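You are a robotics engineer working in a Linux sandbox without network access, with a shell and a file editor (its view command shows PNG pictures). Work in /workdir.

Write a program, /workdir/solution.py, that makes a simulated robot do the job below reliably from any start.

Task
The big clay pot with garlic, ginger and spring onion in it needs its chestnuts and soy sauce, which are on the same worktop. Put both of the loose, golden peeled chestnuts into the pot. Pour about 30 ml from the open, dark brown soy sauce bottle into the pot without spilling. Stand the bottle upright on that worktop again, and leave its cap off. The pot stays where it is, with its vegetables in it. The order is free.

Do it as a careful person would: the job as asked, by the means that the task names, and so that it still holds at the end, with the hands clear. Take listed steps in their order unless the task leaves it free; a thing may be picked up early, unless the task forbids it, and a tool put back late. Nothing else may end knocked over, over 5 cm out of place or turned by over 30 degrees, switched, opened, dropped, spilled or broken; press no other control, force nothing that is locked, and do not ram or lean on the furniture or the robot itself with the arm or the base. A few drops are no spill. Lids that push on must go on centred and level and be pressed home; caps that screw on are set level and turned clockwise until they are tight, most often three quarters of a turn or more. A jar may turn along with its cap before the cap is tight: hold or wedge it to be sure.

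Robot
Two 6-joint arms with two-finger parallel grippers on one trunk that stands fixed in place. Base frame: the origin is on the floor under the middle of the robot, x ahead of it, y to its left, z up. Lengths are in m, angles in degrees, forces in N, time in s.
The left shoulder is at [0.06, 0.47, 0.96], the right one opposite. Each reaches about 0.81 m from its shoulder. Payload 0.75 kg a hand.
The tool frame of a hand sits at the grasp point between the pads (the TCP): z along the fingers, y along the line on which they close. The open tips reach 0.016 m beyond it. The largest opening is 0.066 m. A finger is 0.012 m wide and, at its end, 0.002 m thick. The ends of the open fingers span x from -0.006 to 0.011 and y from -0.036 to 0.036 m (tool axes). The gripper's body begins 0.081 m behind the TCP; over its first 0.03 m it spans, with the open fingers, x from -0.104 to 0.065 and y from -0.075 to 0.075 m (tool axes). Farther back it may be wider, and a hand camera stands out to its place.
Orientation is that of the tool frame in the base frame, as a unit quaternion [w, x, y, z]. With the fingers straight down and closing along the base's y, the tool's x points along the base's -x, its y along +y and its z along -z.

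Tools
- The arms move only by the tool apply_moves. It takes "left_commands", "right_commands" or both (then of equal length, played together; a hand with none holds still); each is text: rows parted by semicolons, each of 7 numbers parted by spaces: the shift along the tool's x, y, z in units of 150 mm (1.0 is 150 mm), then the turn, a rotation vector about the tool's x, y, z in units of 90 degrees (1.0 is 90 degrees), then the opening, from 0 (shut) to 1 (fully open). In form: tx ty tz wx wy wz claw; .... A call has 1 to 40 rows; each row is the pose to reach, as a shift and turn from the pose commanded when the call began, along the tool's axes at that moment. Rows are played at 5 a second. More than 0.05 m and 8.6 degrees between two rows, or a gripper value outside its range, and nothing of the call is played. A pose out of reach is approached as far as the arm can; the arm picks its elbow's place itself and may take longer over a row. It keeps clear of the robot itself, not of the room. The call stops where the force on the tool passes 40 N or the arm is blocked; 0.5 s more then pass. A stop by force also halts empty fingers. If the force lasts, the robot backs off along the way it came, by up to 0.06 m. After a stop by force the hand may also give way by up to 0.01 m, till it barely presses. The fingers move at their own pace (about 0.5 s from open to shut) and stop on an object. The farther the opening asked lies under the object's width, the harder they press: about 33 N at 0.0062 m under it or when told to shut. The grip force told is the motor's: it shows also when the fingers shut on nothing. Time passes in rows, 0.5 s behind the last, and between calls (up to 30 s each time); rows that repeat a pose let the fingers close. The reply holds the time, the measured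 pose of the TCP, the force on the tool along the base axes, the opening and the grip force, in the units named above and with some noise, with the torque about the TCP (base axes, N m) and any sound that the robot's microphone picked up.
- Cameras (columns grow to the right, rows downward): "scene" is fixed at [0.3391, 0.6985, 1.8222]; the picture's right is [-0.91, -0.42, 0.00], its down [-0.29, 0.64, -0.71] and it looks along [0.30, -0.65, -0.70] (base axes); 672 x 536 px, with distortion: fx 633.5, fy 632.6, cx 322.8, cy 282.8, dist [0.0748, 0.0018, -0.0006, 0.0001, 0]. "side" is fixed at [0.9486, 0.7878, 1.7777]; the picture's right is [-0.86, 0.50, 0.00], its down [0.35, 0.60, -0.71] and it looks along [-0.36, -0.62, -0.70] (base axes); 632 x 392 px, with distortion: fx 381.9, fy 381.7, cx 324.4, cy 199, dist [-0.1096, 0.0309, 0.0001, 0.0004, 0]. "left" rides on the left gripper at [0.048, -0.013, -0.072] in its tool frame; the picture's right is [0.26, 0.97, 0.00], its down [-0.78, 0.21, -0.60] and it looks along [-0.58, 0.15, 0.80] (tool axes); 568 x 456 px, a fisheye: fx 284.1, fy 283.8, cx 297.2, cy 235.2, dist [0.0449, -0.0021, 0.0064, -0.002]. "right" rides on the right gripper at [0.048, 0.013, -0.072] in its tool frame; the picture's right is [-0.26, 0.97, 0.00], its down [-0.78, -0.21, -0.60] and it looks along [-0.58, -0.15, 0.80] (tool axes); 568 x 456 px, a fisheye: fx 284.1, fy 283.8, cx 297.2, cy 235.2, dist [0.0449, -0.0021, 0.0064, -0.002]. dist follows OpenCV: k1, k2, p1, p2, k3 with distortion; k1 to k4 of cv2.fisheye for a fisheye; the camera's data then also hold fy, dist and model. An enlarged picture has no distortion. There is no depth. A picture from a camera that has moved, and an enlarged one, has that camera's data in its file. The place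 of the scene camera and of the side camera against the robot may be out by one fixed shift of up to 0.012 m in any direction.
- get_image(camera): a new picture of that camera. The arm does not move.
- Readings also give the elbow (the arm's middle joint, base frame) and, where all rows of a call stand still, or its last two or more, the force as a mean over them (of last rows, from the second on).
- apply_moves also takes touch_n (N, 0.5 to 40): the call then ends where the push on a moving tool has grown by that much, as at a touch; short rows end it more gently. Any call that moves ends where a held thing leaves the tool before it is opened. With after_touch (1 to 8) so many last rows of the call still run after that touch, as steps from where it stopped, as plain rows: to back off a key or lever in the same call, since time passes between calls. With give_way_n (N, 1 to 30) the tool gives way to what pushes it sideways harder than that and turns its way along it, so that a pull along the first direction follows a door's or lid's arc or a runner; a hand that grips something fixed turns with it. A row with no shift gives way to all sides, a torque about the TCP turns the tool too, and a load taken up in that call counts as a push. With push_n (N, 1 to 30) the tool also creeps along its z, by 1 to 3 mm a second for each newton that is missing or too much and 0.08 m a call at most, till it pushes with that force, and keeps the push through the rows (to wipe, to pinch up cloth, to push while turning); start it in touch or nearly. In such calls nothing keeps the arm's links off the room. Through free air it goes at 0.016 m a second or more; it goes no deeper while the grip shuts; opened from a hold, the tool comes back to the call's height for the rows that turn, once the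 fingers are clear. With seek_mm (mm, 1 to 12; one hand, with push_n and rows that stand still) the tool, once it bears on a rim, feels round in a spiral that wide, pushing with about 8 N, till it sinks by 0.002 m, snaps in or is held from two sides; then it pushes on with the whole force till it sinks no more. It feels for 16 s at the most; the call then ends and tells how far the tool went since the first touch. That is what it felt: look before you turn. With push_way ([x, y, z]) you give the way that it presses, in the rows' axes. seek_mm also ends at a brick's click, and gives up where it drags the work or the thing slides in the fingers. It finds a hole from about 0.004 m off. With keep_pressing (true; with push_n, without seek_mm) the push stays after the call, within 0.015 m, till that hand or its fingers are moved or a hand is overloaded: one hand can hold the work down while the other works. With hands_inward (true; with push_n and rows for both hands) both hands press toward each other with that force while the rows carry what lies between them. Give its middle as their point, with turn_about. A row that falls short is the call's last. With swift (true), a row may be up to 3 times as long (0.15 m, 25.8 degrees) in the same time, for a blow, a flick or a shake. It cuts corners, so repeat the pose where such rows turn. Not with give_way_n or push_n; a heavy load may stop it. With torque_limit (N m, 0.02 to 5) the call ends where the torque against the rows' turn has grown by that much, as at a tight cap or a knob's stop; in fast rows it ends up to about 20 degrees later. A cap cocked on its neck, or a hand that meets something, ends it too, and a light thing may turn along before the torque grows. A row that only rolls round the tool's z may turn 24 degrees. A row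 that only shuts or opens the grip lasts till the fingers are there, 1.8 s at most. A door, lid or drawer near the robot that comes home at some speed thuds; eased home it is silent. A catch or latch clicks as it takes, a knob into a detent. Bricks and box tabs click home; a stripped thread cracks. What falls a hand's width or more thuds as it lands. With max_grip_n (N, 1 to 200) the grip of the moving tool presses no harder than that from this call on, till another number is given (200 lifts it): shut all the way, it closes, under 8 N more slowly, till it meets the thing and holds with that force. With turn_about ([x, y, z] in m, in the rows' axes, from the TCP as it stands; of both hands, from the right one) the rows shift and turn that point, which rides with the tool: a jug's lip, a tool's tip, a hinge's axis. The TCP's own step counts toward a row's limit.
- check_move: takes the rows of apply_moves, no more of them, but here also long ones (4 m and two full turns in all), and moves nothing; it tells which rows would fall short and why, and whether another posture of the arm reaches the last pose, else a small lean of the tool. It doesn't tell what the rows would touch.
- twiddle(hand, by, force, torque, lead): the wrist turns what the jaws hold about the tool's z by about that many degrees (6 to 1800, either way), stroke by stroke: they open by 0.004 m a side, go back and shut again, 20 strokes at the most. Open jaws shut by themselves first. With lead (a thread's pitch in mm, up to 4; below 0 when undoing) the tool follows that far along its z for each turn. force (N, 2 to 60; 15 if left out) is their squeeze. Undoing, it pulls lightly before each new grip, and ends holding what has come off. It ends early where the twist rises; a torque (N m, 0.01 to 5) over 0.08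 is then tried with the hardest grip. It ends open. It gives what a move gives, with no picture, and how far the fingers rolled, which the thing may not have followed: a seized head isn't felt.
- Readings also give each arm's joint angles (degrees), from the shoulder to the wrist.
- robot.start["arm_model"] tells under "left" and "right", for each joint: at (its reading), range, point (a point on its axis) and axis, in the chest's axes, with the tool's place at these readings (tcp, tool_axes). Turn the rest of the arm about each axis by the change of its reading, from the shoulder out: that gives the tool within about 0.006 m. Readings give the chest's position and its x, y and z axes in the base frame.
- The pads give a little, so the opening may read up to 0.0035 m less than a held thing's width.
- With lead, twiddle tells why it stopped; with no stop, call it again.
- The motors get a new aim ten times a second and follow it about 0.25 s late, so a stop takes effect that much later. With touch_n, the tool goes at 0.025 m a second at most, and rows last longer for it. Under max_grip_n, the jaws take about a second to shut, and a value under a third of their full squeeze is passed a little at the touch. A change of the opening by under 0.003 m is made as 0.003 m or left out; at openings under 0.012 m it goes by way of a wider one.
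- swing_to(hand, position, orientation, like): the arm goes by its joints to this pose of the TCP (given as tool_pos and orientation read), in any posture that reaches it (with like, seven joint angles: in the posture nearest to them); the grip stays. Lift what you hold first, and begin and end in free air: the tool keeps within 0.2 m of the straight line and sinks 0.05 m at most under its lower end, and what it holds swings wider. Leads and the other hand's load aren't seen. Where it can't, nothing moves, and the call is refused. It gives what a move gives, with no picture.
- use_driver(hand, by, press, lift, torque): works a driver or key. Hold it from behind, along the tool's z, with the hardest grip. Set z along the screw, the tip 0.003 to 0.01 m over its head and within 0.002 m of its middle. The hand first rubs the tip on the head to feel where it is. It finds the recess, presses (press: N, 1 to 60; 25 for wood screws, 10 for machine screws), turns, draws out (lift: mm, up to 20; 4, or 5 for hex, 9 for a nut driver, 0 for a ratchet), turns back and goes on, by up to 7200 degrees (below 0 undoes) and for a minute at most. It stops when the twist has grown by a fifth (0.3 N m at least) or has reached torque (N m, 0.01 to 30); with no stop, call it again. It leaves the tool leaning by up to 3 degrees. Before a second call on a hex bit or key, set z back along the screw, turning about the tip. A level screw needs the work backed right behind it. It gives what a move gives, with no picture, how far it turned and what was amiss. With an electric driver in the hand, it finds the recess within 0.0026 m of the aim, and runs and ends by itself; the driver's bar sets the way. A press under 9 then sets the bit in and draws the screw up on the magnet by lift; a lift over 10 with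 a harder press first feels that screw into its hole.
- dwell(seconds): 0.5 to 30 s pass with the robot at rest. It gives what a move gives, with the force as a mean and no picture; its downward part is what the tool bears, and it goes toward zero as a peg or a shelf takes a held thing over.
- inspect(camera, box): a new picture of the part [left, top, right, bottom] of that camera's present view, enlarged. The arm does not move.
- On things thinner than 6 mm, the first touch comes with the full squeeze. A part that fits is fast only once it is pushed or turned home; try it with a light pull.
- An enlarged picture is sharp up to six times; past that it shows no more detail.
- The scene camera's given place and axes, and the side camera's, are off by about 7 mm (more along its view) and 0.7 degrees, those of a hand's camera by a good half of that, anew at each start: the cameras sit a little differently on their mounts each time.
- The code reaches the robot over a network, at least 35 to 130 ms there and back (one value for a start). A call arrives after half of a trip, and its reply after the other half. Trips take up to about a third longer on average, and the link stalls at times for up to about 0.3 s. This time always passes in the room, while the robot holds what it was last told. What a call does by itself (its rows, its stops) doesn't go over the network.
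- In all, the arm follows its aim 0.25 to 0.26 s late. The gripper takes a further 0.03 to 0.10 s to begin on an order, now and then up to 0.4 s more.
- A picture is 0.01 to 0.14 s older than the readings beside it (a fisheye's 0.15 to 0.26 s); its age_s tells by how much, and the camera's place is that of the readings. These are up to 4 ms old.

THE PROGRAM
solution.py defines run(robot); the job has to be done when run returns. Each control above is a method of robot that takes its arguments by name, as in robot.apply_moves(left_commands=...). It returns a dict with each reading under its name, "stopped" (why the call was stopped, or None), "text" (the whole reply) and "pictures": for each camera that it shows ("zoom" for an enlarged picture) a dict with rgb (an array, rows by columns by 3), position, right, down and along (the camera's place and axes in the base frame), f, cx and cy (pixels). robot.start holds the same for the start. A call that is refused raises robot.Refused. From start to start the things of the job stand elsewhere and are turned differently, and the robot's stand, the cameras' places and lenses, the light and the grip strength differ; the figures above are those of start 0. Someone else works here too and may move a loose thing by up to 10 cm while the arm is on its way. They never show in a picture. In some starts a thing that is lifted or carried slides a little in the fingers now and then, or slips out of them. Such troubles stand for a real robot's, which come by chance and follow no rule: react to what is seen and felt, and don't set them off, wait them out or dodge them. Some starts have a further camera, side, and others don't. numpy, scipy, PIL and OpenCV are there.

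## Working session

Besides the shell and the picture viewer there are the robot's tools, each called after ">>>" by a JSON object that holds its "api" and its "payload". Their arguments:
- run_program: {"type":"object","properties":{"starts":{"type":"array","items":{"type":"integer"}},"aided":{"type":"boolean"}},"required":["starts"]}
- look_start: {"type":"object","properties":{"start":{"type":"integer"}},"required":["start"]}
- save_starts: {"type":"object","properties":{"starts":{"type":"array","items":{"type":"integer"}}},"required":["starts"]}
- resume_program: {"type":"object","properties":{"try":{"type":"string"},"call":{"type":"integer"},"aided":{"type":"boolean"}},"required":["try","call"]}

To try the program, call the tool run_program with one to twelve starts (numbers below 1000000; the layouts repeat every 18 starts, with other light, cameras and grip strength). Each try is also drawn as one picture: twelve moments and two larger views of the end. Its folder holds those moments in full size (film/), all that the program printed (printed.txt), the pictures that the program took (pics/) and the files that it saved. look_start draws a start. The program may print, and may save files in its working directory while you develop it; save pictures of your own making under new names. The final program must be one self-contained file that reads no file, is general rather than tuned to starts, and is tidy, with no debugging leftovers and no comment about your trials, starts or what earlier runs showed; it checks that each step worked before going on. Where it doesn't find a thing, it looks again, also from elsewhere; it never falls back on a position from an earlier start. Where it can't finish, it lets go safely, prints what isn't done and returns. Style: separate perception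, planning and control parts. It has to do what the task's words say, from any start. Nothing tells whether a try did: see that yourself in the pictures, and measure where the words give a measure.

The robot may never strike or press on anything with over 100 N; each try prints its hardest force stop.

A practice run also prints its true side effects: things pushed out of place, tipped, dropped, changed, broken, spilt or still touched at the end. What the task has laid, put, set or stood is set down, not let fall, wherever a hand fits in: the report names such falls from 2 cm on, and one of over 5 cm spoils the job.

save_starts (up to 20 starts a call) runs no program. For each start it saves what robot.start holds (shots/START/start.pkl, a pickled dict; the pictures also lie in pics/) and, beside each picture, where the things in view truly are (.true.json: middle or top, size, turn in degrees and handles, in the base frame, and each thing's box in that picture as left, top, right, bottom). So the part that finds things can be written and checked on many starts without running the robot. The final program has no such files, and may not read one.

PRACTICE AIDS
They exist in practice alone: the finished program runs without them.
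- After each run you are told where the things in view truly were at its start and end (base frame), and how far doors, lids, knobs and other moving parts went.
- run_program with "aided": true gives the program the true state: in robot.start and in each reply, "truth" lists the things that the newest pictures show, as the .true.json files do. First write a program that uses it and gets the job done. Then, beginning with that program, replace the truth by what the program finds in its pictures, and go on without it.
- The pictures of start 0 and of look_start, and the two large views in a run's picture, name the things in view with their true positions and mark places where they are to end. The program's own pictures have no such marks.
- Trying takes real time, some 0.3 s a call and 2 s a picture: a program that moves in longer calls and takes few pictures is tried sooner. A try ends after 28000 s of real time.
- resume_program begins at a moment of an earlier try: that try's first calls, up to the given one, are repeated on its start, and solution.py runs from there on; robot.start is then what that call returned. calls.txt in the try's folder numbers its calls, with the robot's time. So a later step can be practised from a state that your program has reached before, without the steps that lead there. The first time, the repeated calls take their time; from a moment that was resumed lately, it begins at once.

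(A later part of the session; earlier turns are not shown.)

```bash
cd /workdir && ls && wc -l src/*.py && cat mk.sh && ls dev | head -150
```

```text
dev
mk.sh
pics
runs
shots
solution.py
src
start0
  108 src/0_geom.py
   63 src/1a_cam.py
  154 src/1b_fit.py
  256 src/1c_find.py
   85 src/2_kin.py
  233 src/3_plan.py
  236 src/4_ctrl.py
  461 src/5_job.py
 1596 total
#!/bin/sh
# mk.sh [extra files]: builds solution.py
cd /workdir; cat src/*.py "$@" > solution.py; python3 -m py_compile solution.py && rm -rf __pycache__
Q.pkl
base.py
bfit.py
blobs.pkl
cat.py
dbg.py
drops
fakemove.py
feats.pkl
fits.pkl
flow.py
flowlib.py
flows_017.pkl
flows_025.pkl
h1.py
h2.py
h3.py
h4.py
h5.py
helds.pkl
hop.py
hop2.py
hop3.py
hop4.py
hop5.py
l.sh
lg.py
lib.py
m0.png
m1.png
m2.png
mont.py
nopour.py
nut.py
ov.py
potcal.py
pours
pours.py
prof.pkl
prof.py
rims.pkl
s.py
sc.py
seqs.py
sing.py
sing2.py
solution_026.py
solution_030.py
src_013
src_027
src_029
src_031
t.py
t10.py
t11.py
t12.py
t13.py
t14.py
t15.py
t16.py
t17.py
t18.py
t19.py
t2.py
t20.py
t21.py
t22.py
t23.py
t24.py
t25.py
t26.py
t27.py
t28.py
t29.py
t3.py
t30.py
t31.py
t32.py
t33.py
t34.py
t35.py
t36.py
t37.py
t38.py
t39.py
t4.py
t40.py
t41.py
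t42.py
t43.py
t44.py
t45.py
t46.py
t47.py
t48.py
t49.py
t5.py
t50.py
t51.npy
t51.py
t52.py
t53.py
t54.py
t55.py
t56.py
t57.py
t58.py
t59.py
t6.py
t60.py
t61.py
t62.py
t63.py
t64.pkl
t64.py
t65.py
t7.py
t8.py
t9.py
table.py
tr.py
trace.py
v.png
v2.png
x1.py
x2.py
x3.py
```

```bash
cd /workdir && cat src/5_job.py
```

```text
# ======================================================================================
# The job
# ======================================================================================

NUTS, NUT_OPENING, NUT_FORCE = 2, 0.056, 14
DOSE, DOSE_SLACK, FULLEST = 30.0, 5.5, 220.0
SURVEYS = (22, 8, 34)
LEANS = (-6, -3, 0, 3, 6)

Grip = namedtuple("Grip", "bottle pose aim swivel pitch")     # how the standing bottle was taken


class Worktop:
    """What both parts of the job share: the arms, the pot and the ways to look and to withdraw."""

    def __init__(self, robot):
        self.troubles = (Trouble, robot.Refused)
        self.arms = [Arm(robot, "left"), Arm(robot, "right")]
        fixed = [find_pot(Camera(picture)) for name, picture in robot.start["pictures"].items()
                 if name in ("scene", "side")]
        pot, score = max(fixed, key=lambda item: item[1])
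        for arm in self.arms:
            arm.pot = Body(pot.foot, UP) if score > 0.6 else None

    def other(self, arm):
        return self.arms[arm is self.arms[0]]

    def attempt(self, step, *arguments, times=3):
        """Runs a step till it goes through; False if it never does."""
        for _ in range(times):
            try:
                step(*arguments)
                return True
            except self.troubles as trouble:
                print(trouble)
        return False

    @staticmethod
    def see_pot(arm, camera):
        """Levels an arm and its picture by the pot's rim; False where the rim isn't clear."""
        pot, score = find_pot(camera, LEANS)
        expected = arm.pot and np.linalg.norm(pot.foot - arm.pot.foot) < 0.04
        if score < (0.4 if expected else 0.5) or angle_between(pot.axis, UP) > 11:
            return False
        arm.pot = arm.level(pot, camera)
        return True

    @staticmethod
    def see_pot_again(arm):
        """The same from close by; False unless the rim is about where it was seen before."""
        camera = arm.look()
        pot, score = refind_pot(camera, arm.pot)
        if score < 0.33 or np.linalg.norm(pot.foot - arm.pot.foot) > 0.03:
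            return False
        arm.pot = arm.level(pot, camera)
        return True

    def survey(self, arm, inward):
        """A picture of an arm's side of the worktop, or None where the pot is still unknown."""
        arm.opening = FULL_OPENING if arm.mount_score == 0 else 0
        arm.move(survey_pose(arm.kin, inward))
        if arm.opening:
            arm.look_and_calibrate()
        arm.set_jaws(0)
        camera = arm.look()
        return camera if self.see_pot(arm, camera) or arm.pot else None

    def face_pot(self, arm):
        """Looks at the pot from straight before it, for its place as this hand will meet it."""
        for back in (0.2, 0.25, 0.16):
            arm.move(plan_pot_view(arm.kin, arm.pot, back))
            if self.see_pot(arm, arm.look()):
                return
        raise Trouble("the pot's rim is not clear to see")

    def withdraw(self, arm):
        """Takes a hand up, out of the way of everything on the worktop."""
        if arm.pose.p[2] < WORKTOP + 0.17:
            self.attempt(lambda: arm.move(raised(arm.kin, arm.pose.p, WORKTOP + 0.23), step=0.02))

    def park(self):
        for arm in self.arms:
            if not arm.grips(0.015):
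                self.withdraw(arm)
                self.attempt(arm.move, arm.home)


class Chestnuts:
    """Takes the loose chestnuts one by one and lays them on the floor of the pot."""

    def __init__(self, worktop):
        self.worktop = worktop
        self.spots = []                    # where those in the pot lie, from its middle
        self.radius = None                 # of the one in hand
        self.refuge = {}                   # for each arm, a pose in which it could let go of that
        self.setbacks = 0
        self.fallen_in = 0                 # how many slipped from the fingers over the pot

    def do(self):
        """Returns what is left undone."""
        arms = self.worktop.arms
        for _ in range(5 * NUTS):
            holder = next(filter(self.holds, arms), None)
            try:
                if holder is None:
                    found = self.search(SURVEYS if len(self.spots) < NUTS else SURVEYS[:1])
                    if found is None:
                        return self.undone(len(self.spots) + self.fallen_in)
                    self.worktop.face_pot(self.layer(found[0]))
                    holder = self.pick(*found)
                self.deliver(holder)
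            except self.worktop.troubles as trouble:
                print("chestnut:", trouble)
                self.setbacks += 1
                self.fallen_in += holder is not None and self.empty_over_pot()
                for arm in arms:
                    self.worktop.withdraw(arm)
        for arm in filter(self.holds, arms):
            self.worktop.attempt(self.let_go, arm)
            self.worktop.withdraw(arm)
        return self.undone(len(self.spots))

    @staticmethod
    def undone(in_pot):
        return ["%d chestnut(s) still to be laid in the pot" % (NUTS - in_pot)] * (in_pot < NUTS)

    def empty_over_pot(self):
        """Whether no hand holds a chestnut, though one is shut over the pot's opening."""
        return not any(map(self.holds, self.worktop.arms)) and any(
            arm.opening == 0 and np.linalg.norm((arm.pose.p - arm.pot.foot)[:2]) < RIM_RADIUS
            for arm in self.worktop.arms if arm.pot)

    def layer(self, arm):
        """The arm to lay a chestnut in: the one that has it, unless the other reaches in better."""
        other = self.worktop.other(arm)
        if other.pot is None or other.mount_score == 0:
            self.worktop.survey(other, SURVEYS[0])
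        own, theirs = (plan_nut_release(a.kin, a.pot or arm.pot, self.spots)[2]
                       for a in (arm, other))
        return other if other.pot and own < 0.003 and theirs > own + 0.004 else arm

    @staticmethod
    def holds(arm):
        return arm.grips(0.016, 0.044)

    def let_go(self, arm):
        """The last resort: takes a chestnut down to where it can rest, and opens the hand."""
        goal = self.refuge[arm]
        arm.move(raised(arm.kin, goal.p, WORKTOP + 0.23))
        arm.settle(goal.shifted(UP * 0.04), 0.006, 2)
        arm.settle(goal, 0.004, 3, step=0.008)
        arm.set_jaws(arm.width + 0.016)
        arm.move(goal.backed(0.06), step=0.015)

    def search(self, surveys):
        for inward in surveys:
            for arm in self.worktop.arms:
                camera = self.worktop.survey(arm, inward)
                nuts = find_nuts(camera, arm.pot) if camera else []
                for nut in sorted(nuts, key=lambda p: np.linalg.norm(p - arm.kin.shoulder)):
                    if self.grasp_axes(arm, nut, nuts) is not None:
                        return arm, nut, nuts
        return None

    def grasp_axes(self, arm, nut, nuts):
        """After every second setback the hand comes at another slant, for another view."""
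        others = [other for other in nuts if other is not nut]
        steepest = (70, 55, 45)[self.setbacks // 2 % 3]
        return plan_nut_grasp(arm.kin, nut, NUT_OPENING, others, arm.pot, steepest)

    def pick(self, arm, nut, nuts):
        arm.opening = FULL_OPENING
        for _ in range(3):
            axes = self.grasp_axes(arm, nut, nuts)
            require(axes is not None, "no free way to it")
            arm.move(pose_with(NUT_IN_HAND, nut, axes).backed(0.12))
            nuts, expected = find_nuts(arm.look_and_calibrate(), arm.pot), nut
            require(nuts, "it is gone from its place")
            nut = min(nuts, key=lambda p: np.linalg.norm(p - expected))
            if np.linalg.norm(nut - expected) < 0.025:
                break
        arm.opening = NUT_OPENING
        self.refuge[arm] = pose_with(NUT_IN_HAND, nut, axes)
        self.radius = self.take(arm, nut, axes, NUT_IN_HAND, (0.11, 0.06, 0.03), 0.015,
                                (0.017, 0.003))
        arm.move(arm.pose.backed(0.04), raised(arm.kin, nut, nut[2] + 0.2), step=0.025)
        require(self.holds(arm), "it slipped in the lift")
        return arm

    def take(self, arm, nut, axes, seat, stages, doubt, size, giver=None):
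        """Closes in on a chestnut along the tool, aiming anew at each stage, and grips it.

        `seat` is its place in the hand and `size` its radius with the doubt about that.  In
        a giver's hand it creeps along with that hand.  Returns its radius as it was seen.
        """
        guess, sightings, gate = nut, [], 2 * doubt
        anchor = giver.pose.p if giver else None
        creep = np.zeros(3)
        for back in (*stages, 0, 0, 0):
            goal = pose_with(seat, nut + creep, axes).backed(back)
            arm.settle(goal, *((0.004, 2) if back > 0.04 else (0.0025, 3)))
            if giver:
                giver.read(arm.reply)
                require(self.holds(giver), "it slipped from the giving hand")
                creep = giver.pose.p - anchor
            camera = arm.look()
            blob = nut_blob(camera, nut + creep, gate)
            require(blob, "it is not where the hand is going")
            sightings.append((camera.position - creep, blob))
            nut, radius = locate_nut(sightings, guess, doubt, *size)
            gate = 0.02
            miss = abs(arm.pose.to_tool(nut + creep) - seat)
            if back == 0 and (miss < [0.0035, 0.004, 0.005]).all():
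                break
        arm.set_jaws(0, NUT_FORCE)
        require(self.holds(arm), "the fingers missed it")
        return radius

    def deliver(self, arm):
        other = self.worktop.other(arm)
        if self.holds(other) or self.layer(arm) is other:
            self.hand_over(arm, other)
            arm = other
        self.lay_down(arm)

    def hand_over(self, giver, taker):
        giving, taking = plan_hand_over(giver.kin, taker.kin, giver.pot)
        between = taker.pot.foot - giver.pot.foot
        self.refuge[taker] = plan_nut_release(taker.kin, taker.pot, self.spots)[0]
        if not self.holds(taker):
            taker.opening = NUT_OPENING
            taker.move(taking.shifted(between).backed(0.14))
            giver.move(giving)
            giver.settle(giving, 0.008, 2)
            require(self.holds(giver), "it slipped on the way to the other hand")
            self.take(taker, giver.pose.to_base(NUT_IN_HAND) + between, taking.R, NUT_HANDED,
                      (0.13, 0.07, 0.035), 0.03, (self.radius, 0.0015), giver)
        giver.set_jaws(giver.width + 0.018)
        giver.nudge(-0.07 * giver.aim.R[:, 2])
        giver.move(survey_pose(giver.kin, SURVEYS[0]))
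        taker.read(giver.reply)
        require(self.holds(taker), "it slipped from the other hand")

    def hover(self, arm):
        goal = plan_nut_release(arm.kin, arm.pot, self.spots)[0]
        over = plan_way_in(arm.kin, arm.pot, goal)[0]
        arm.move(raised(arm.kin, over.p, over.p[2] + 0.05), over)
        arm.settle(over, 0.008, 1)

    def lay_down(self, arm):
        self.hover(arm)
        if not self.worktop.see_pot_again(arm):
            self.worktop.face_pot(arm)
            self.hover(arm)
        goal, spot, _ = plan_nut_release(arm.kin, arm.pot, self.spots)
        over, near = plan_way_in(arm.kin, arm.pot, goal)
        arm.settle(near, 0.004, 3)
        arm.settle(goal, 0.004, 2, step=0.008)
        require(self.holds(arm), "it slipped over the pot")
        require(arm.pose.p[2] < goal.p[2] + 0.02, "the hand does not get down to the pot's floor")
        arm.set_jaws(arm.width + 0.016)
        self.spots.append(spot)
        arm.move(near, over, plan_pot_view(arm.kin, arm.pot, 0.2), step=0.02)


class Sauce:
    """Pours under the other hand's eye, and measures the result on the standing bottle."""

    def __init__(self, worktop):
        self.worktop = worktop
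        self.filled, self.poured = None, 0.0
        self.held = None                   # the bottle in the tool frame
        self.dry_tilt = 4.5                # how far past the brim it may be tilted with no stream

    def do(self):
        """Returns what is left undone."""
        arm = bottle = None
        for _ in range(10):
            try:
                if bottle is None:
                    arm, bottle = self.search()
                bottle, volume = self.gauge(arm, bottle)
                if volume:
                    self.filled = self.filled or volume + self.poured
                    self.poured = self.filled - volume
                if self.poured > DOSE - DOSE_SLACK:
                    print("about %.0f ml of sauce poured" % self.poured)
                    return []
                bottle = self.serve(arm, bottle)
            except self.worktop.troubles as trouble:
                print("sauce:", trouble)
                bottle = None
                if arm and self.holds(arm):
                    return ["the bottle is not stood back in its place"]
                for hand in self.worktop.arms:
                    self.worktop.withdraw(hand)
        return ["the sauce, of which about %.0f ml is poured" % self.poured]

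    def search(self):
        for inward in SURVEYS:
            for arm in reversed(self.worktop.arms):
                camera = self.worktop.survey(arm, inward)
                if camera:
                    tiles = plan_bottle_search(arm.kin, arm.pot, 0.06)
                    bottle, score = find_bottle(camera, tiles, 0.06)
                    if score > 0.55:
                        self.worktop.face_pot(arm)
                        return arm, Body(bottle.foot, UP)
        raise Trouble("the bottle is not to be seen")

    @staticmethod
    def see(arm, bottle, span):
        camera = arm.look_and_calibrate()
        found, score = refind_bottle(camera, bottle, span)
        require(score > 0.48 and angle_between(found.axis, UP) < 8,
                "the bottle is not where the hand is going")
        return arm.level(found, camera), camera

    def gauge(self, arm, bottle):
        """The standing bottle and the volume in it; None for that unless two views agree on it."""
        arm.opening, levels = FULL_OPENING, []
        for height in (0.27, 0.245, 0.295, 0.225):
            arm.move(plan_level_view(arm.kin, bottle, height))
            bottle, camera = self.see(arm, bottle, 0.03)
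            close = arm.enlarge(camera, bottle_corners(bottle, camera.position))
            fitted = Edges(close).fit_body(bottle_outline, bottle, 0.03, REACHES[2:])[0]
            level = sauce_level(close, fitted)
            if level:
                agreeing = [other for other in levels if abs(other - level) < 0.0013]
                if agreeing:
                    return bottle, volume_at(np.mean(agreeing + [level]))
                levels.append(level)
        return bottle, None

    def serve(self, arm, bottle):
        """Takes the bottle, pours what is missing and stands it back."""
        watcher = self.worktop.other(arm)
        watcher.opening = FULL_OPENING
        self.worktop.face_pot(watcher)
        watcher.move(plan_stream_view(watcher.kin, watcher.pot))
        self.worktop.see_pot_again(watcher)
        grip = self.grasp(arm, bottle)
        try:
            self.lift(arm, grip)
            self.pour(arm, watcher)
        finally:
            self.worktop.attempt(self.stand, arm, grip)
        require(not self.holds(arm), "the bottle is still in the hand")
        return grip.bottle

    def grasp(self, arm, bottle):
        arm.opening = FULL_OPENING
        bottle = self.see(arm, bottle, 0.03)[0]
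        plan = plan_bottle_grasp(arm.kin, bottle, arm.pot)
        require(plan, "no free way to the bottle")
        swivel, pitch = plan
        arm.move(bottle_pose(arm.kin, bottle, swivel, 45, 0.1, 0.14))
        bottle = self.see(arm, bottle, 0.03)[0]
        try:
            for back, span, within in ((0.085, 0.03, 0.004), (0.045, 0.012, 0.002),
                                       (-0.005, 0.006, 0.003)):
                arm.settle(bottle_pose(arm.kin, bottle, swivel, pitch, back), within, 3)
                bottle = self.see(arm, bottle, span)[0]
        except Trouble:
            self.draw_off(arm, bottle, swivel, pitch)
            raise
        arm.set_jaws(0, 200)
        self.held = Body(arm.pose.to_tool(bottle.foot) * [1, 0, 1], arm.pose.R.T @ UP)
        return Grip(bottle, arm.pose, arm.aim, swivel, pitch)

    @staticmethod
    def draw_off(arm, bottle, swivel, pitch):
        height = max(arm.pose.p[2] - bottle.foot[2], GRIP_HEIGHT)
        arm.move(bottle_pose(arm.kin, bottle, swivel, pitch, 0.085, height), step=0.015)
        arm.move(bottle_pose(arm.kin, bottle, swivel, 45, 0.1, max(height, 0.14)))

    @staticmethod
    def holds(arm):
        """Whether the fingers are on the bottle at all, be it by the neck."""
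        return arm.grips(0.015)

    def see_held(self, arm):
        self.held = held_by_width(self.held, arm.width)
        held, score = refind_held(arm.look(), arm.pose, self.held)
        if score > 0.45:
            self.held = held
        return score > 0.45

    def check_held(self, arm):
        """Raises Trouble unless the bottle is seen to sit well in the hand."""
        require(self.holds(arm), "the bottle slipped from the fingers")
        require(self.see_held(arm) or self.see_held(arm), "the held bottle is not clear to see")
        require(grip_height(self.held) < GRIP_HEIGHT + 0.02, "the bottle slid down in the fingers")

    def lift(self, arm, grip):
        require(arm.width > 0.044, "the fingers missed the bottle")
        arm.follow(grip.aim.shifted(UP * 0.06), step=0.012)
        self.check_held(arm)
        arm.settle(plan_carry(arm.kin, grip.pose), 0.012, 3)
        self.check_held(arm)

    def pour(self, arm, watcher):
        """Brings the bottle over the pot, tilted to just short of running, and doses from there."""
        brim = tilt_keeping((self.filled or FULLEST) - self.poured)
        arm.settle(plan_pour(arm.kin, self.held, arm.pot, 55, 0.22, 0.09), 0.02, 1)
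        self.check_held(arm)
        goal = plan_pour(arm.kin, self.held, arm.pot, brim - 10, 0.18)
        arm.settle(goal, 0.006, 3, step=0.01)
        self.check_held(arm)
        require(self.worktop.see_pot_again(watcher), "the pot is not where it was")
        mouth = goal.to_base(self.held.foot + self.held.axis * BOTTLE_HEIGHT)
        meter = FlowMeter(watcher, mouth + watcher.pot.foot - arm.pot.foot)
        try:
            self.tip(arm, brim - 1.5 - tilt_of(arm.pose, self.held), rows=8)
            self.dose(arm, meter, brim + self.dry_tilt + (0 if self.filled else 5))
        finally:
            self.poured += meter.amount
            self.tip(arm, -8)

    @staticmethod
    def tip(arm, angle, rows=1):
        arm.roll(-arm.kin.inward * angle, rows)

    def dose(self, arm, meter, steepest):
        """Tilts on in small steps, to keep a thin stream running till there is enough."""
        missing = DOSE - self.poured
        for _ in range(40):
            tilt = tilt_of(arm.pose, self.held)
            meter.watch(arm.reply["t"], tilt, missing)
            if meter.amount > missing:
                return
            if tilt > steepest and not meter.running:
                break
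            self.tip(arm, 0.5)
        self.dry_tilt += 1.5
        raise Trouble("it is not seen to run")

    def stand(self, arm, grip):
        """Brings the bottle back upright to where it stood, lets go and draws the hand off."""
        away = arm.pose.p - grip.pose.p
        if self.holds(arm) and (away[2] > 0.11 or np.linalg.norm(away[:2]) > 0.05):
            arm.move(*plan_return(arm.kin, self.held, arm.pot, arm.pose, grip))
            self.see_held(arm)
            arm.move(plan_stand(arm.kin, self.held, grip).shifted(UP * 0.035), step=0.025)
        if self.holds(arm):
            self.see_held(arm)
            down = plan_stand(arm.kin, self.held, grip)
            if arm.pose.p[2] > down.p[2] + 0.045:
                arm.move(down.shifted(UP * 0.028), step=0.008)
            arm.set_down(down)
        if arm.opening == 0:
            arm.set_jaws(FULL_OPENING)
        if arm.pose.p[2] < grip.pose.p[2] + 0.12:
            self.draw_off(arm, grip.bottle, grip.swivel, grip.pitch)


def run(robot):
    worktop = Worktop(robot)
    undone = Chestnuts(worktop).do() + Sauce(worktop).do()
    worktop.park()
    print("Not done: " + "; ".join(undone) if undone else "Done.")
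```

```bash
cd /workdir && cat src/3_plan.py src/4_ctrl.py
```

```text
PAD = 0.0025                               # tool x of the pads' middle
NUT_IN_HAND = np.array([PAD, 0.0, 0.011])
NUT_HANDED = np.array([PAD, 0.0, 0.006])   # from another hand it is taken a little deeper
LENS = np.array([0.048, 0.0, -0.072])
GRIP_HEIGHT = 0.078                        # where the bottle is held, over its foot
POT_SECTION = [(0, 9), (75, 9), (87, 15), (110, 35), (125, 60), (135, 85), (145, 98), (156, 98),
               (155, 85), (142, 45), (115, 10), (95, 0), (0, 0)]     # radius, height in mm
HANDLE_SECTION = [(150, 80), (178, 84), (178, 110), (150, 105)]


def distance_map(*sections):
    """Signed distance from a round thing, by height (rows) and radius (columns) in mm."""
    solid = np.zeros((500, 800), np.uint8)
    for section in sections:
        cv2.fillPoly(solid, [np.array(section, np.int32)], 1)
    return (cv2.distanceTransform(1 - solid, cv2.DIST_L2, 5)
            - cv2.distanceTransform(solid, cv2.DIST_L2, 5)) / 1000


BOWL, BOWL_WITH_HANDLES = distance_map(POT_SECTION), distance_map(POT_SECTION, HANDLE_SECTION)


def gap_to_pot(points, pot, shape=BOWL_WITH_HANDLES):
    offset = (points - pot.foot) * 1000
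    return shape[np.clip(offset[:, 2], 0, 499).astype(int),
                 np.clip(np.hypot(offset[:, 0], offset[:, 1]), 0, 799).astype(int)].min()


def finger_points(opening):
    """Points on the outside of the fingers (tool frame)."""
    sections = ((0.016, -0.003, 0.008, 0.002), (0.0, -0.006, 0.012, 0.007),
                (-0.024, -0.01, 0.018, 0.015), (-0.055, -0.02, 0.03, 0.024))
    return np.array([[x, sign * (opening / 2 + thick), z] for z, low, high, thick in sections
                     for x in (low, high) for sign in (-1, 1)])


def palm_points(side):
    """Points on the outside of a gripper's rail, camera, bracket and wrist (tool frame)."""
    lens = 0.013 if side == "right" else -0.013
    boxes = (((-0.02, 0.025), (-0.075, -0.04, 0, 0.04, 0.075), (-0.078, -0.1)),
             ((0.045, 0.066), (lens - 0.016, lens + 0.016), (-0.07, -0.097)),
             ((-0.06, -0.11), (-0.03, 0.03), (-0.085, -0.13)),
             ((-0.033, 0, 0.033), (-0.033, 0, 0.033), (-0.12, -0.14, -0.16, -0.18, -0.2)))
    return np.array([[x, y, z] for xs, ys, zs in boxes for x in xs for y in ys for z in zs])


def hand_points(side, opening):
    return np.vstack([finger_points(opening), palm_points(side)])


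def survey_pose(kin, inward):
    """High over an arm's own side of the worktop, `inward` degrees toward the other arm."""
    return kin.in_plane(kin.shoulder + heading(kin.inward * inward) * 0.4 + UP * 0.31, 60)


def raised(kin, p, z):
    """A pose at height z over p, or nearer the shoulder where p is too far out for that."""
    reach = min(np.linalg.norm((p - kin.shoulder)[:2]), 0.66)
    return kin.steepest(at_height(kin.shoulder + heading(kin.azimuth(p)) * reach, z), 65)


def plan_nut_grasp(kin, nut, opening, others, pot, steepest):
    """Tool axes that take a chestnut from above, clear of the pot and the other one."""
    best, best_merit = None, -np.inf
    for swivel in range(-75, 76, 15):
        for pitch in range(steepest, 34, -5):
            axes = tool_axes(kin.azimuth(nut) + swivel, pitch)
            way = [pose_with(NUT_IN_HAND, nut, axes).backed(d) for d in (0, 0.03, 0.06, 0.1)]
            stretch = max(kin.extension(pose) for pose in way)
            if stretch > kin.STRETCH:
                continue
            points = np.vstack([pose.to_base(hand_points(kin.side, opening)) for pose in way])
            gap = min([gap_to_pot(points, pot) - 0.008]
                      + [np.linalg.norm(points - other, axis=1).min() - 0.019 for other in others])
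            merit = (min(gap, 0.014) + 2 * min(gap, 0) - 2 * max(stretch - kin.EASY - 0.005, 0)
                     + 0.0002 * pitch - 0.00004 * abs(swivel))
            if gap > -0.006 and merit > best_merit:
                best, best_merit = axes, merit
    return best


def plan_pot_view(kin, pot, back):
    return kin.steepest(pot.foot - heading(kin.azimuth(pot.foot)) * back + UP * 0.28, 47)


def plan_nut_release(kin, pot, taken):
    """The pose that sets a chestnut on the pot's floor, away from `taken`, and its clearance."""
    ahead = heading(kin.azimuth(pot.foot))
    best, best_merit = None, -np.inf
    for along in np.arange(-0.04, 0.021, 0.01):
        for aside in (-0.026, 0.026):
            spot = ahead * along + np.cross(UP, ahead) * aside
            if any(np.linalg.norm(spot - other) < 0.044 for other in taken):
                continue
            for height in np.arange(0.033, 0.06, 0.004):
                place = pot.foot + spot + UP * height
                axes = kin.steepest(place - ahead * 0.007 + UP * 0.007, 65, kin.FAR).R
                pose = pose_with(NUT_IN_HAND, place, axes)
                gap = gap_to_pot(pose.to_base(palm_points(kin.side)), pot, BOWL)
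                merit = 2 * min(gap, 0.009) + 0.2 * gap - height
                if merit > best_merit:
                    best, best_merit = (pose, spot, gap), merit
    return best


def plan_way_in(kin, pot, goal):
    """Two poses on the way to a goal in the pot: over the rim, and just short of the goal."""
    back = -heading(kin.azimuth(goal.p))
    return (kin.steepest(at_height(goal.p + back * 0.04, pot.foot[2] + 0.15), 60, kin.FAR),
            kin.steepest(goal.p + UP * 0.04 + back * 0.01, 65, kin.FAR))


def plan_hand_over(giver, taker, pot):
    """Poses in which two hands meet crosswise over the pot, tips toward each other."""
    place = np.array([pot.foot[0] - 0.085, pot.foot[1] / 2, pot.foot[2] + 0.3])
    pairs = [(pose_with(NUT_IN_HAND, place, tool_axes(giver.inward * yaw, 5, giver.inward * 90)),
              pose_with(NUT_HANDED, place, tool_axes(taker.inward * (144 - yaw), 5)))
             for yaw in range(64, 81, 2)]
    return min(pairs, key=lambda pair: max(giver.extension(pair[0]), taker.extension(pair[1])))


def plan_bottle_search(kin, pot, tile):
    """Middles of the tiles of worktop on an arm's side of the pot that the arm can reach."""
    feet = [pot.foot + [x, -kin.inward * y, 0] for x in np.arange(-0.14, 0.3, tile)
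            for y in np.arange(0, 0.6, tile)]
    return [foot for foot in feet if np.linalg.norm(foot - pot.foot) > RIM_RADIUS
            and np.linalg.norm(foot - kin.shoulder) < 0.8]


def bottle_pose(kin, bottle, swivel, pitch, back=-0.005, height=GRIP_HEIGHT):
    """A pose that faces a standing bottle, `back` before its axis and `height` over its foot."""
    yaw = kin.azimuth(bottle.foot) + swivel
    return pose_with([PAD, 0, 0], bottle.foot + UP * height - heading(yaw) * back,
                     tool_axes(yaw, pitch))


def plan_bottle_grasp(kin, bottle, pot):
    """Swivel and pitch of a grasp from the side that keeps the hand clear of the pot."""
    best, best_merit = None, -np.inf
    for swivel in (0, 15, 25, 35, 45):
        for pitch in (15, 22, 30):
            way = [bottle_pose(kin, bottle, kin.inward * swivel, pitch, back)
                   for back in np.arange(-0.005, 0.09, 0.015)]
            gap = gap_to_pot(np.vstack([pose.to_base(hand_points(kin.side, FULL_OPENING))
                                        for pose in way]), pot)
            merit = min(gap, 0.008) - 0.00015 * (swivel + 2 * pitch) - 0.003 * bool(swivel)
            if kin.extension(way[0]) < kin.FAR and gap > -0.002 and merit > best_merit:
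                best, best_merit = (kin.inward * swivel, pitch), merit
    return best


def plan_level_view(kin, bottle, height):
    """As steeply over the bottle as may be, with its foot still in the hand camera's view."""
    ahead = heading(kin.azimuth(bottle.foot))
    for back in np.arange(0.065, 0.2, 0.005):
        pose = kin.steepest(bottle.foot - ahead * back + UP * height, 68)
        x, _, z = pose.to_tool(bottle.foot - ahead * 0.027) - LENS
        if np.degrees(np.arctan2(x, z)) < 9:
            break
    return pose


def plan_carry(kin, grip):
    """High enough over the pose of the grip for the bottle's foot to clear the pot."""
    yaw = bearing(grip.R[:, 2])
    for back in np.arange(0, 0.1, 0.01):
        pose = Pose(grip.p + UP * 0.16 - heading(yaw) * back, tool_axes(yaw, 30))
        if kin.extension(pose) < 0.56:
            break
    return pose


def plan_stand(kin, held, grip):
    """The pose that stands the bottle upright where it was, however it now sits in the hand."""
    axes = turn_between(grip.pose.R @ held.axis, UP) @ grip.pose.R
    return pose_with(held.foot, grip.bottle.foot, axes)


def tilt_of(pose, held):
    return angle_between(pose.R @ held.axis, UP)


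def plan_pour(kin, held, pot, tilt, height, leeway=0.065):
    """The pose that tilts the held bottle over the pot by a roll, with the hand at `height`.

    To keep the elbow bent, the mouth may stay short of the pot's middle by `leeway`, and
    the hand may lie flatter, which takes a little more height.
    """
    ahead = heading(kin.azimuth(pot.foot))
    yaw = bearing(ahead) - kin.inward * 30
    for pitch, extra in ((18, 0), (14, 0.003), (10, 0.007), (6, 0.012)):
        rolled = [Pose(None, tool_axes(yaw, pitch, -kin.inward * roll))
                  for roll in np.arange(0, 125, 0.5)]
        level, wanted = (min(rolled, key=lambda pose: abs(tilt_of(pose, held) - angle))
                         for angle in (85, tilt))
        mouth = level.R @ (held.foot + held.axis * BOTTLE_HEIGHT)
        for short in np.arange(0.035, leeway + 0.001, 0.005):
            spot = pot.foot - ahead * short - at_height(level.R @ held.axis, 0) * 0.02
            pose = Pose(at_height(spot - mouth, pot.foot[2] + height + extra), wanted.R)
            if kin.extension(pose) < 0.555:
                return pose
    return pose


def plan_return(kin, held, pot, pose, grip):
    """Poses that right the bottle and take it back over its place, raised by the arm's sag."""
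    way = [plan_pour(kin, held, pot, 50, 0.23, 0.09)] if tilt_of(pose, held) > 55 else []
    return [goal.shifted(UP * 0.03) for goal in way + [plan_carry(kin, grip.pose)]]


def plan_stream_view(kin, pot):
    return kin.in_plane(pot.foot - heading(kin.azimuth(pot.foot)) * 0.27 + UP * 0.215, 31)


def volume_kept(tilt):
    """How much sauce a bottle keeps when it stays at this tilt."""
    step, lean = 0.001, np.radians(min(tilt, 89.9))
    heights = np.arange(0.0015, BOTTLE_HEIGHT, step)
    radii = np.interp(heights, BOTTLE_WALL[:, 1], BOTTLE_WALL[:, 0]) - 0.0011
    depth = (BOTTLE_HEIGHT - heights) / np.tan(lean) - radii[-1]
    wet = np.arccos(np.clip(-depth / radii, -1, 1))
    return 1e6 * step * (radii ** 2 * (wet - np.sin(wet) * np.cos(wet))).sum()


def tilt_keeping(volume):
    tilts = np.arange(89.9, 55, -0.5)
    return np.interp(volume, [volume_kept(tilt) for tilt in tilts], tilts)


def volume_at(level):
    return 1e6 * np.pi * SAUCE_RADIUS ** 2 * (level - 0.001)


# ======================================================================================
# Control
# ======================================================================================

class Arm:
    """One arm: `aim` is the pose it was told, `pose` its reading put right by what it has seen."""

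    FELL_SHORT = "fell short of a pose"

    def __init__(self, robot, side):
        self.robot, self.side = robot, side
        self.kin = Kinematics(robot.start, side)
        self.tilt = np.eye(3)              # how the hand lies against its reading, about the wrist
        self.mount_error, self.mount_score = np.zeros(3), 0.0
        self.pot = None                    # the pot as this arm last saw it
        self.read(robot.start)
        self.home = self.pose
        self.adopt_reading()
        self.opening = min(self.width, FULL_OPENING)

    def read(self, reply):
        self.reply = reply
        w, x, y, z = reply[self.side + "_orientation"]
        self.reading = Pose(np.array(reply[self.side + "_tool_pos"]),
                            Rotation.from_quat([x, y, z, w]).as_matrix())
        self.width = reply[self.side + "_grip_width"]
        self.squeeze = reply[self.side + "_gripper_force"]
        mirror = 1 if self.side == "right" else -1
        angles = np.radians(reply[self.side + "_joint angles"])
        self.q_read = angles[[0, 1, 3, 4, 5, 6]] * [mirror, 1, 1, mirror, 1, mirror]
        return reply

    @property
    def pose(self):
        return self.kin.about_wrist(self.reading, self.tilt)

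    def grips(self, least, most=FULL_OPENING):
        """Whether the fingers press on something of such a width."""
        return self.opening == 0 and self.squeeze > 4 and least < self.width < most

    def adopt_reading(self):
        self.aim, self.q = self.reading, self.kin.joints(self.reading, self.q_read)

    def adopt_short_row(self, before, row, missing):
        """A row that falls short ends its call and leaves the command part of the way there."""
        length = np.linalg.norm(self.kin.pose(row).p - self.kin.pose(before).p)
        self.q = row + (before - row) * missing / max(length, missing, 1e-6)
        self.aim = self.kin.pose(self.q)

    def send(self, joint_rows, **options):
        """Sends joint rows as tool rows; returns why they were stopped, if they were."""
        for first in range(0, len(joint_rows), 40):
            batch = joint_rows[first:first + 40]
            poses = [self.kin.pose(q) for q in batch]
            rows = [np.r_[self.aim.to_tool(pose.p) / 0.15,
                          Rotation.from_matrix(self.aim.R.T @ pose.R).as_rotvec() / (np.pi / 2),
                          self.opening / FULL_OPENING] for pose in poses]
            text = ";".join(" ".join("%.5f" % v for v in row) for row in rows)
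            reply = self.read(self.robot.apply_moves(**{self.side + "_commands": text}, **options))
            if reply["stopped"]:
                self.adopt_reading()
                return reply["stopped"]
            short = re.search(r"row (\d+):.*?short by ([\d.]+) m", reply["text"])
            if short:
                self.adopt_short_row(*[self.q, *batch][int(short[1]) - 1:][:2], float(short[2]))
                return self.FELL_SHORT
            self.aim, self.q = poses[-1], batch[-1]
        return None

    def play(self, joint_rows, **options):
        """Plays joint rows to their end, or raises Trouble."""
        for _ in range(12):
            stopped = self.send(joint_rows, **options)
            if not stopped:
                return
            # With the elbow nearly straight, the joints' friction alone reads as a great force.
            friction = "force" in stopped and self.q_read[2] < np.radians(55)
            if not friction and stopped != self.FELL_SHORT:
                break
            nearest = np.abs(np.array(joint_rows) - self.q).sum(1).argmin()
            onward = min(nearest + (0 if friction else 2), len(joint_rows) - 1)
            rejoin = self.kin.path(self.q, [self.kin.pose(joint_rows[onward])], 0.008, 3.0)
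            joint_rows = [*rejoin, *joint_rows[onward + 1:]]
        raise Trouble("the %s arm %s" % (self.side, stopped))

    def follow(self, *aims, step=0.035, swing=7.0):
        self.play(self.kin.path(self.q, aims, step, swing))

    def calmed(self, aim, goal):
        """A straight wrist would whirl round to follow a small turn out of the arm's plane."""
        if abs(self.kin.swivel(goal)) < 0.5 and abs(self.kin.joints(aim, self.q)[4]) < 0.45:
            return Pose(aim.p, turn(-UP * np.radians(self.kin.swivel(aim))) @ aim.R)
        return aim

    def move(self, *goals, **pace):
        self.follow(*(self.calmed(self.kin.about_wrist(goal, self.tilt.T), goal)
                      for goal in goals), **pace)

    def correction(self, goal, gain=1.0):
        """The aim that makes up for the difference between the hand's pose and a goal."""
        pose = self.pose
        p = self.aim.p + gain * (goal.p - pose.p)
        p[2] = max(p[2], self.reading.p[2] + goal.p[2] - pose.p[2] - 0.009)    # never lean down
        return self.calmed(Pose(p, self.aim.R @ pose.R.T @ goal.R), goal)

    def settle(self, goal, within=0.002, tries=4, step=0.015):
        """Steps toward a goal till the soft joints have really got there; returns the miss."""
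        gain, miss = 1.0, np.linalg.norm(goal.p - self.pose.p)
        for _ in range(tries):
            self.follow(self.correction(goal, gain), step=step, swing=4.0)
            before, miss = miss, np.linalg.norm(goal.p - self.pose.p)
            if miss < within:
                break
            gain = 1.8 if 0.6 * before < miss < 0.008 else 1.0
        return miss

    def set_down(self, goal):
        """Sinks toward a goal, and a little past it, till what is held bears on something."""
        for _ in range(8):
            above = self.pose.p[2] - goal.p[2]
            if self.reading.p[2] - self.aim.p[2] > 0.009 or above < -0.012:
                return
            aim = self.correction(goal, 0.7) if above > 0.008 else self.aim
            depth = min(self.reading.p[2] - above - 0.011, self.aim.p[2] - 0.006)
            self.follow(Pose(at_height(aim.p, depth), aim.R), step=0.008)
        raise Trouble("the %s hand does not get down" % self.side)

    def nudge(self, shift, step=0.015):
        self.follow(self.calmed(self.aim.shifted(shift), self.aim), step=step)

    def set_jaws(self, opening, force=None):
        self.opening = float(np.clip(opening, 0, FULL_OPENING))
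        self.play([self.q], **({"max_grip_n": force} if force else {}))

    def roll(self, angle, rows=1):
        """Turns the last joint alone."""
        self.play([self.q + np.r_[np.zeros(5), np.radians(angle) * row / rows]
                   for row in range(1, rows + 1)])

    def view(self, picture):
        camera = Camera(picture)
        camera.position = camera.position + self.reading.R @ self.mount_error
        camera.swing(self.reading.backed(self.kin.HAND).p, self.tilt)
        return camera

    def look(self):
        return self.view(self.robot.get_image(camera=self.side)["pictures"][self.side])

    def enlarge(self, camera, points):
        """An enlarged picture of the part of this hand's view that holds the points."""
        reply = self.robot.inspect(camera=self.side, box=camera.box(points))
        return self.view(reply["pictures"]["zoom"])

    def look_and_calibrate(self):
        """A picture; till that is sure, it also finds the camera's place by the open fingers."""
        camera = self.look()
        if self.mount_score < 0.75 and self.width > FULL_OPENING - 0.001:
            camera.position = camera.position - self.pose.R @ self.mount_error
            error, score = mount_error(camera, self.pose, self.width)
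            if score > max(self.mount_score, 0.5):
                self.mount_error, self.mount_score = error, score
            camera.position = camera.position + self.pose.R @ self.mount_error
        return camera

    def level(self, body, camera):
        """Takes a standing thing's axis for the vertical; returns the thing as it then lies."""
        extra, wrist = turn_between(body.axis, UP), self.reading.backed(self.kin.HAND).p
        self.tilt = extra @ self.tilt
        camera.swing(wrist, extra)
        return Body(wrist + extra @ (body.foot - wrist), UP)


class FlowMeter:
    """Keeps count of the sauce poured, in two ways that have different errors.

    One adds up the drops that a hand at rest sees fall.  The other takes from the first of
    them the tilt at which the sauce runs over, and works out what more tilt has freed since.
    """

    MOVE_TIME, STOP_TIME = 0.72, 0.3       # s: of a move of one row, and till a stream is stopped
    ML_PER_DEGREE, DRAIN_TIME = 14.5, 3.0
    FIRST_ML, STEADY_FLOW = 6.0, 1.9
    LAST_DROPS = 2.0                       # ml that leave the neck while it is tipped back

    def __init__(self, watcher, mouth):
        self.watcher, self.wide = watcher, watcher.look()
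        self.box = [at_height(mouth, watcher.pot.foot[2]) + [x, y, z]
                    for x in (-0.05, 0.05) for y in (-0.05, 0.05) for z in (0.02, 0.15)]
        self.stream = StreamWatch(self.glance(), watcher.pot, mouth)
        self.times, self.flows, self.moves = [], [], 0
        self.brims = np.arange(50, 100, 0.02)      # tilts at which the sauce may run over,
        self.drained = np.zeros_like(self.brims)   # what has run out for each of them,
        self.brim = -1                             # and the index of the one that fits
        self.seen = 0.0
        self.amount = 0.0                  # with what will still fall if the pour is stopped now

    @property
    def running(self):
        return self.seen > self.FIRST_ML

    def glance(self):
        return self.watcher.enlarge(self.wide, self.box)

    def period(self, now):
        """The time from picture to picture; only the replies to moves tell the robot's time."""
        if not self.times:
            return 0.12
        watching = now - self.times[0] - self.moves * self.MOVE_TIME
        return max(watching / (len(self.times) + self.moves - 1), 0.03)

    def count(self, time, flow, tilt):
        if self.times:
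            span = max(time - self.times[-1], 0)
            freed = np.maximum(self.ML_PER_DEGREE * (tilt - self.brims) - self.drained, 0)
            self.drained += freed * (1 - np.exp(-span / self.DRAIN_TIME))
            was_running = self.running
            self.seen += span * (flow + self.flows[-1]) / 2
            if not was_running:
                self.brim = np.abs(self.drained - self.seen).argmin()
        self.times.append(time)
        self.flows.append(flow)

    def watch(self, now, tilt, enough):
        """Watches after a move till there is `enough`, or the stream thins out."""
        period = self.period(now)
        second = int(np.clip(round(1 / period), 4, 16))
        self.moves += 1
        for count in range(1, 8 * second):
            self.count(now + count * period, self.stream.flow(self.glance()), tilt)
            flow = np.mean(self.flows[-second:])
            self.amount = (0.4 * self.seen + 0.6 * self.drained[self.brim]
                           + flow * self.STOP_TIME + self.LAST_DROPS * self.running)
            if self.amount > enough or count >= second and flow < self.STEADY_FLOW:
                break
```

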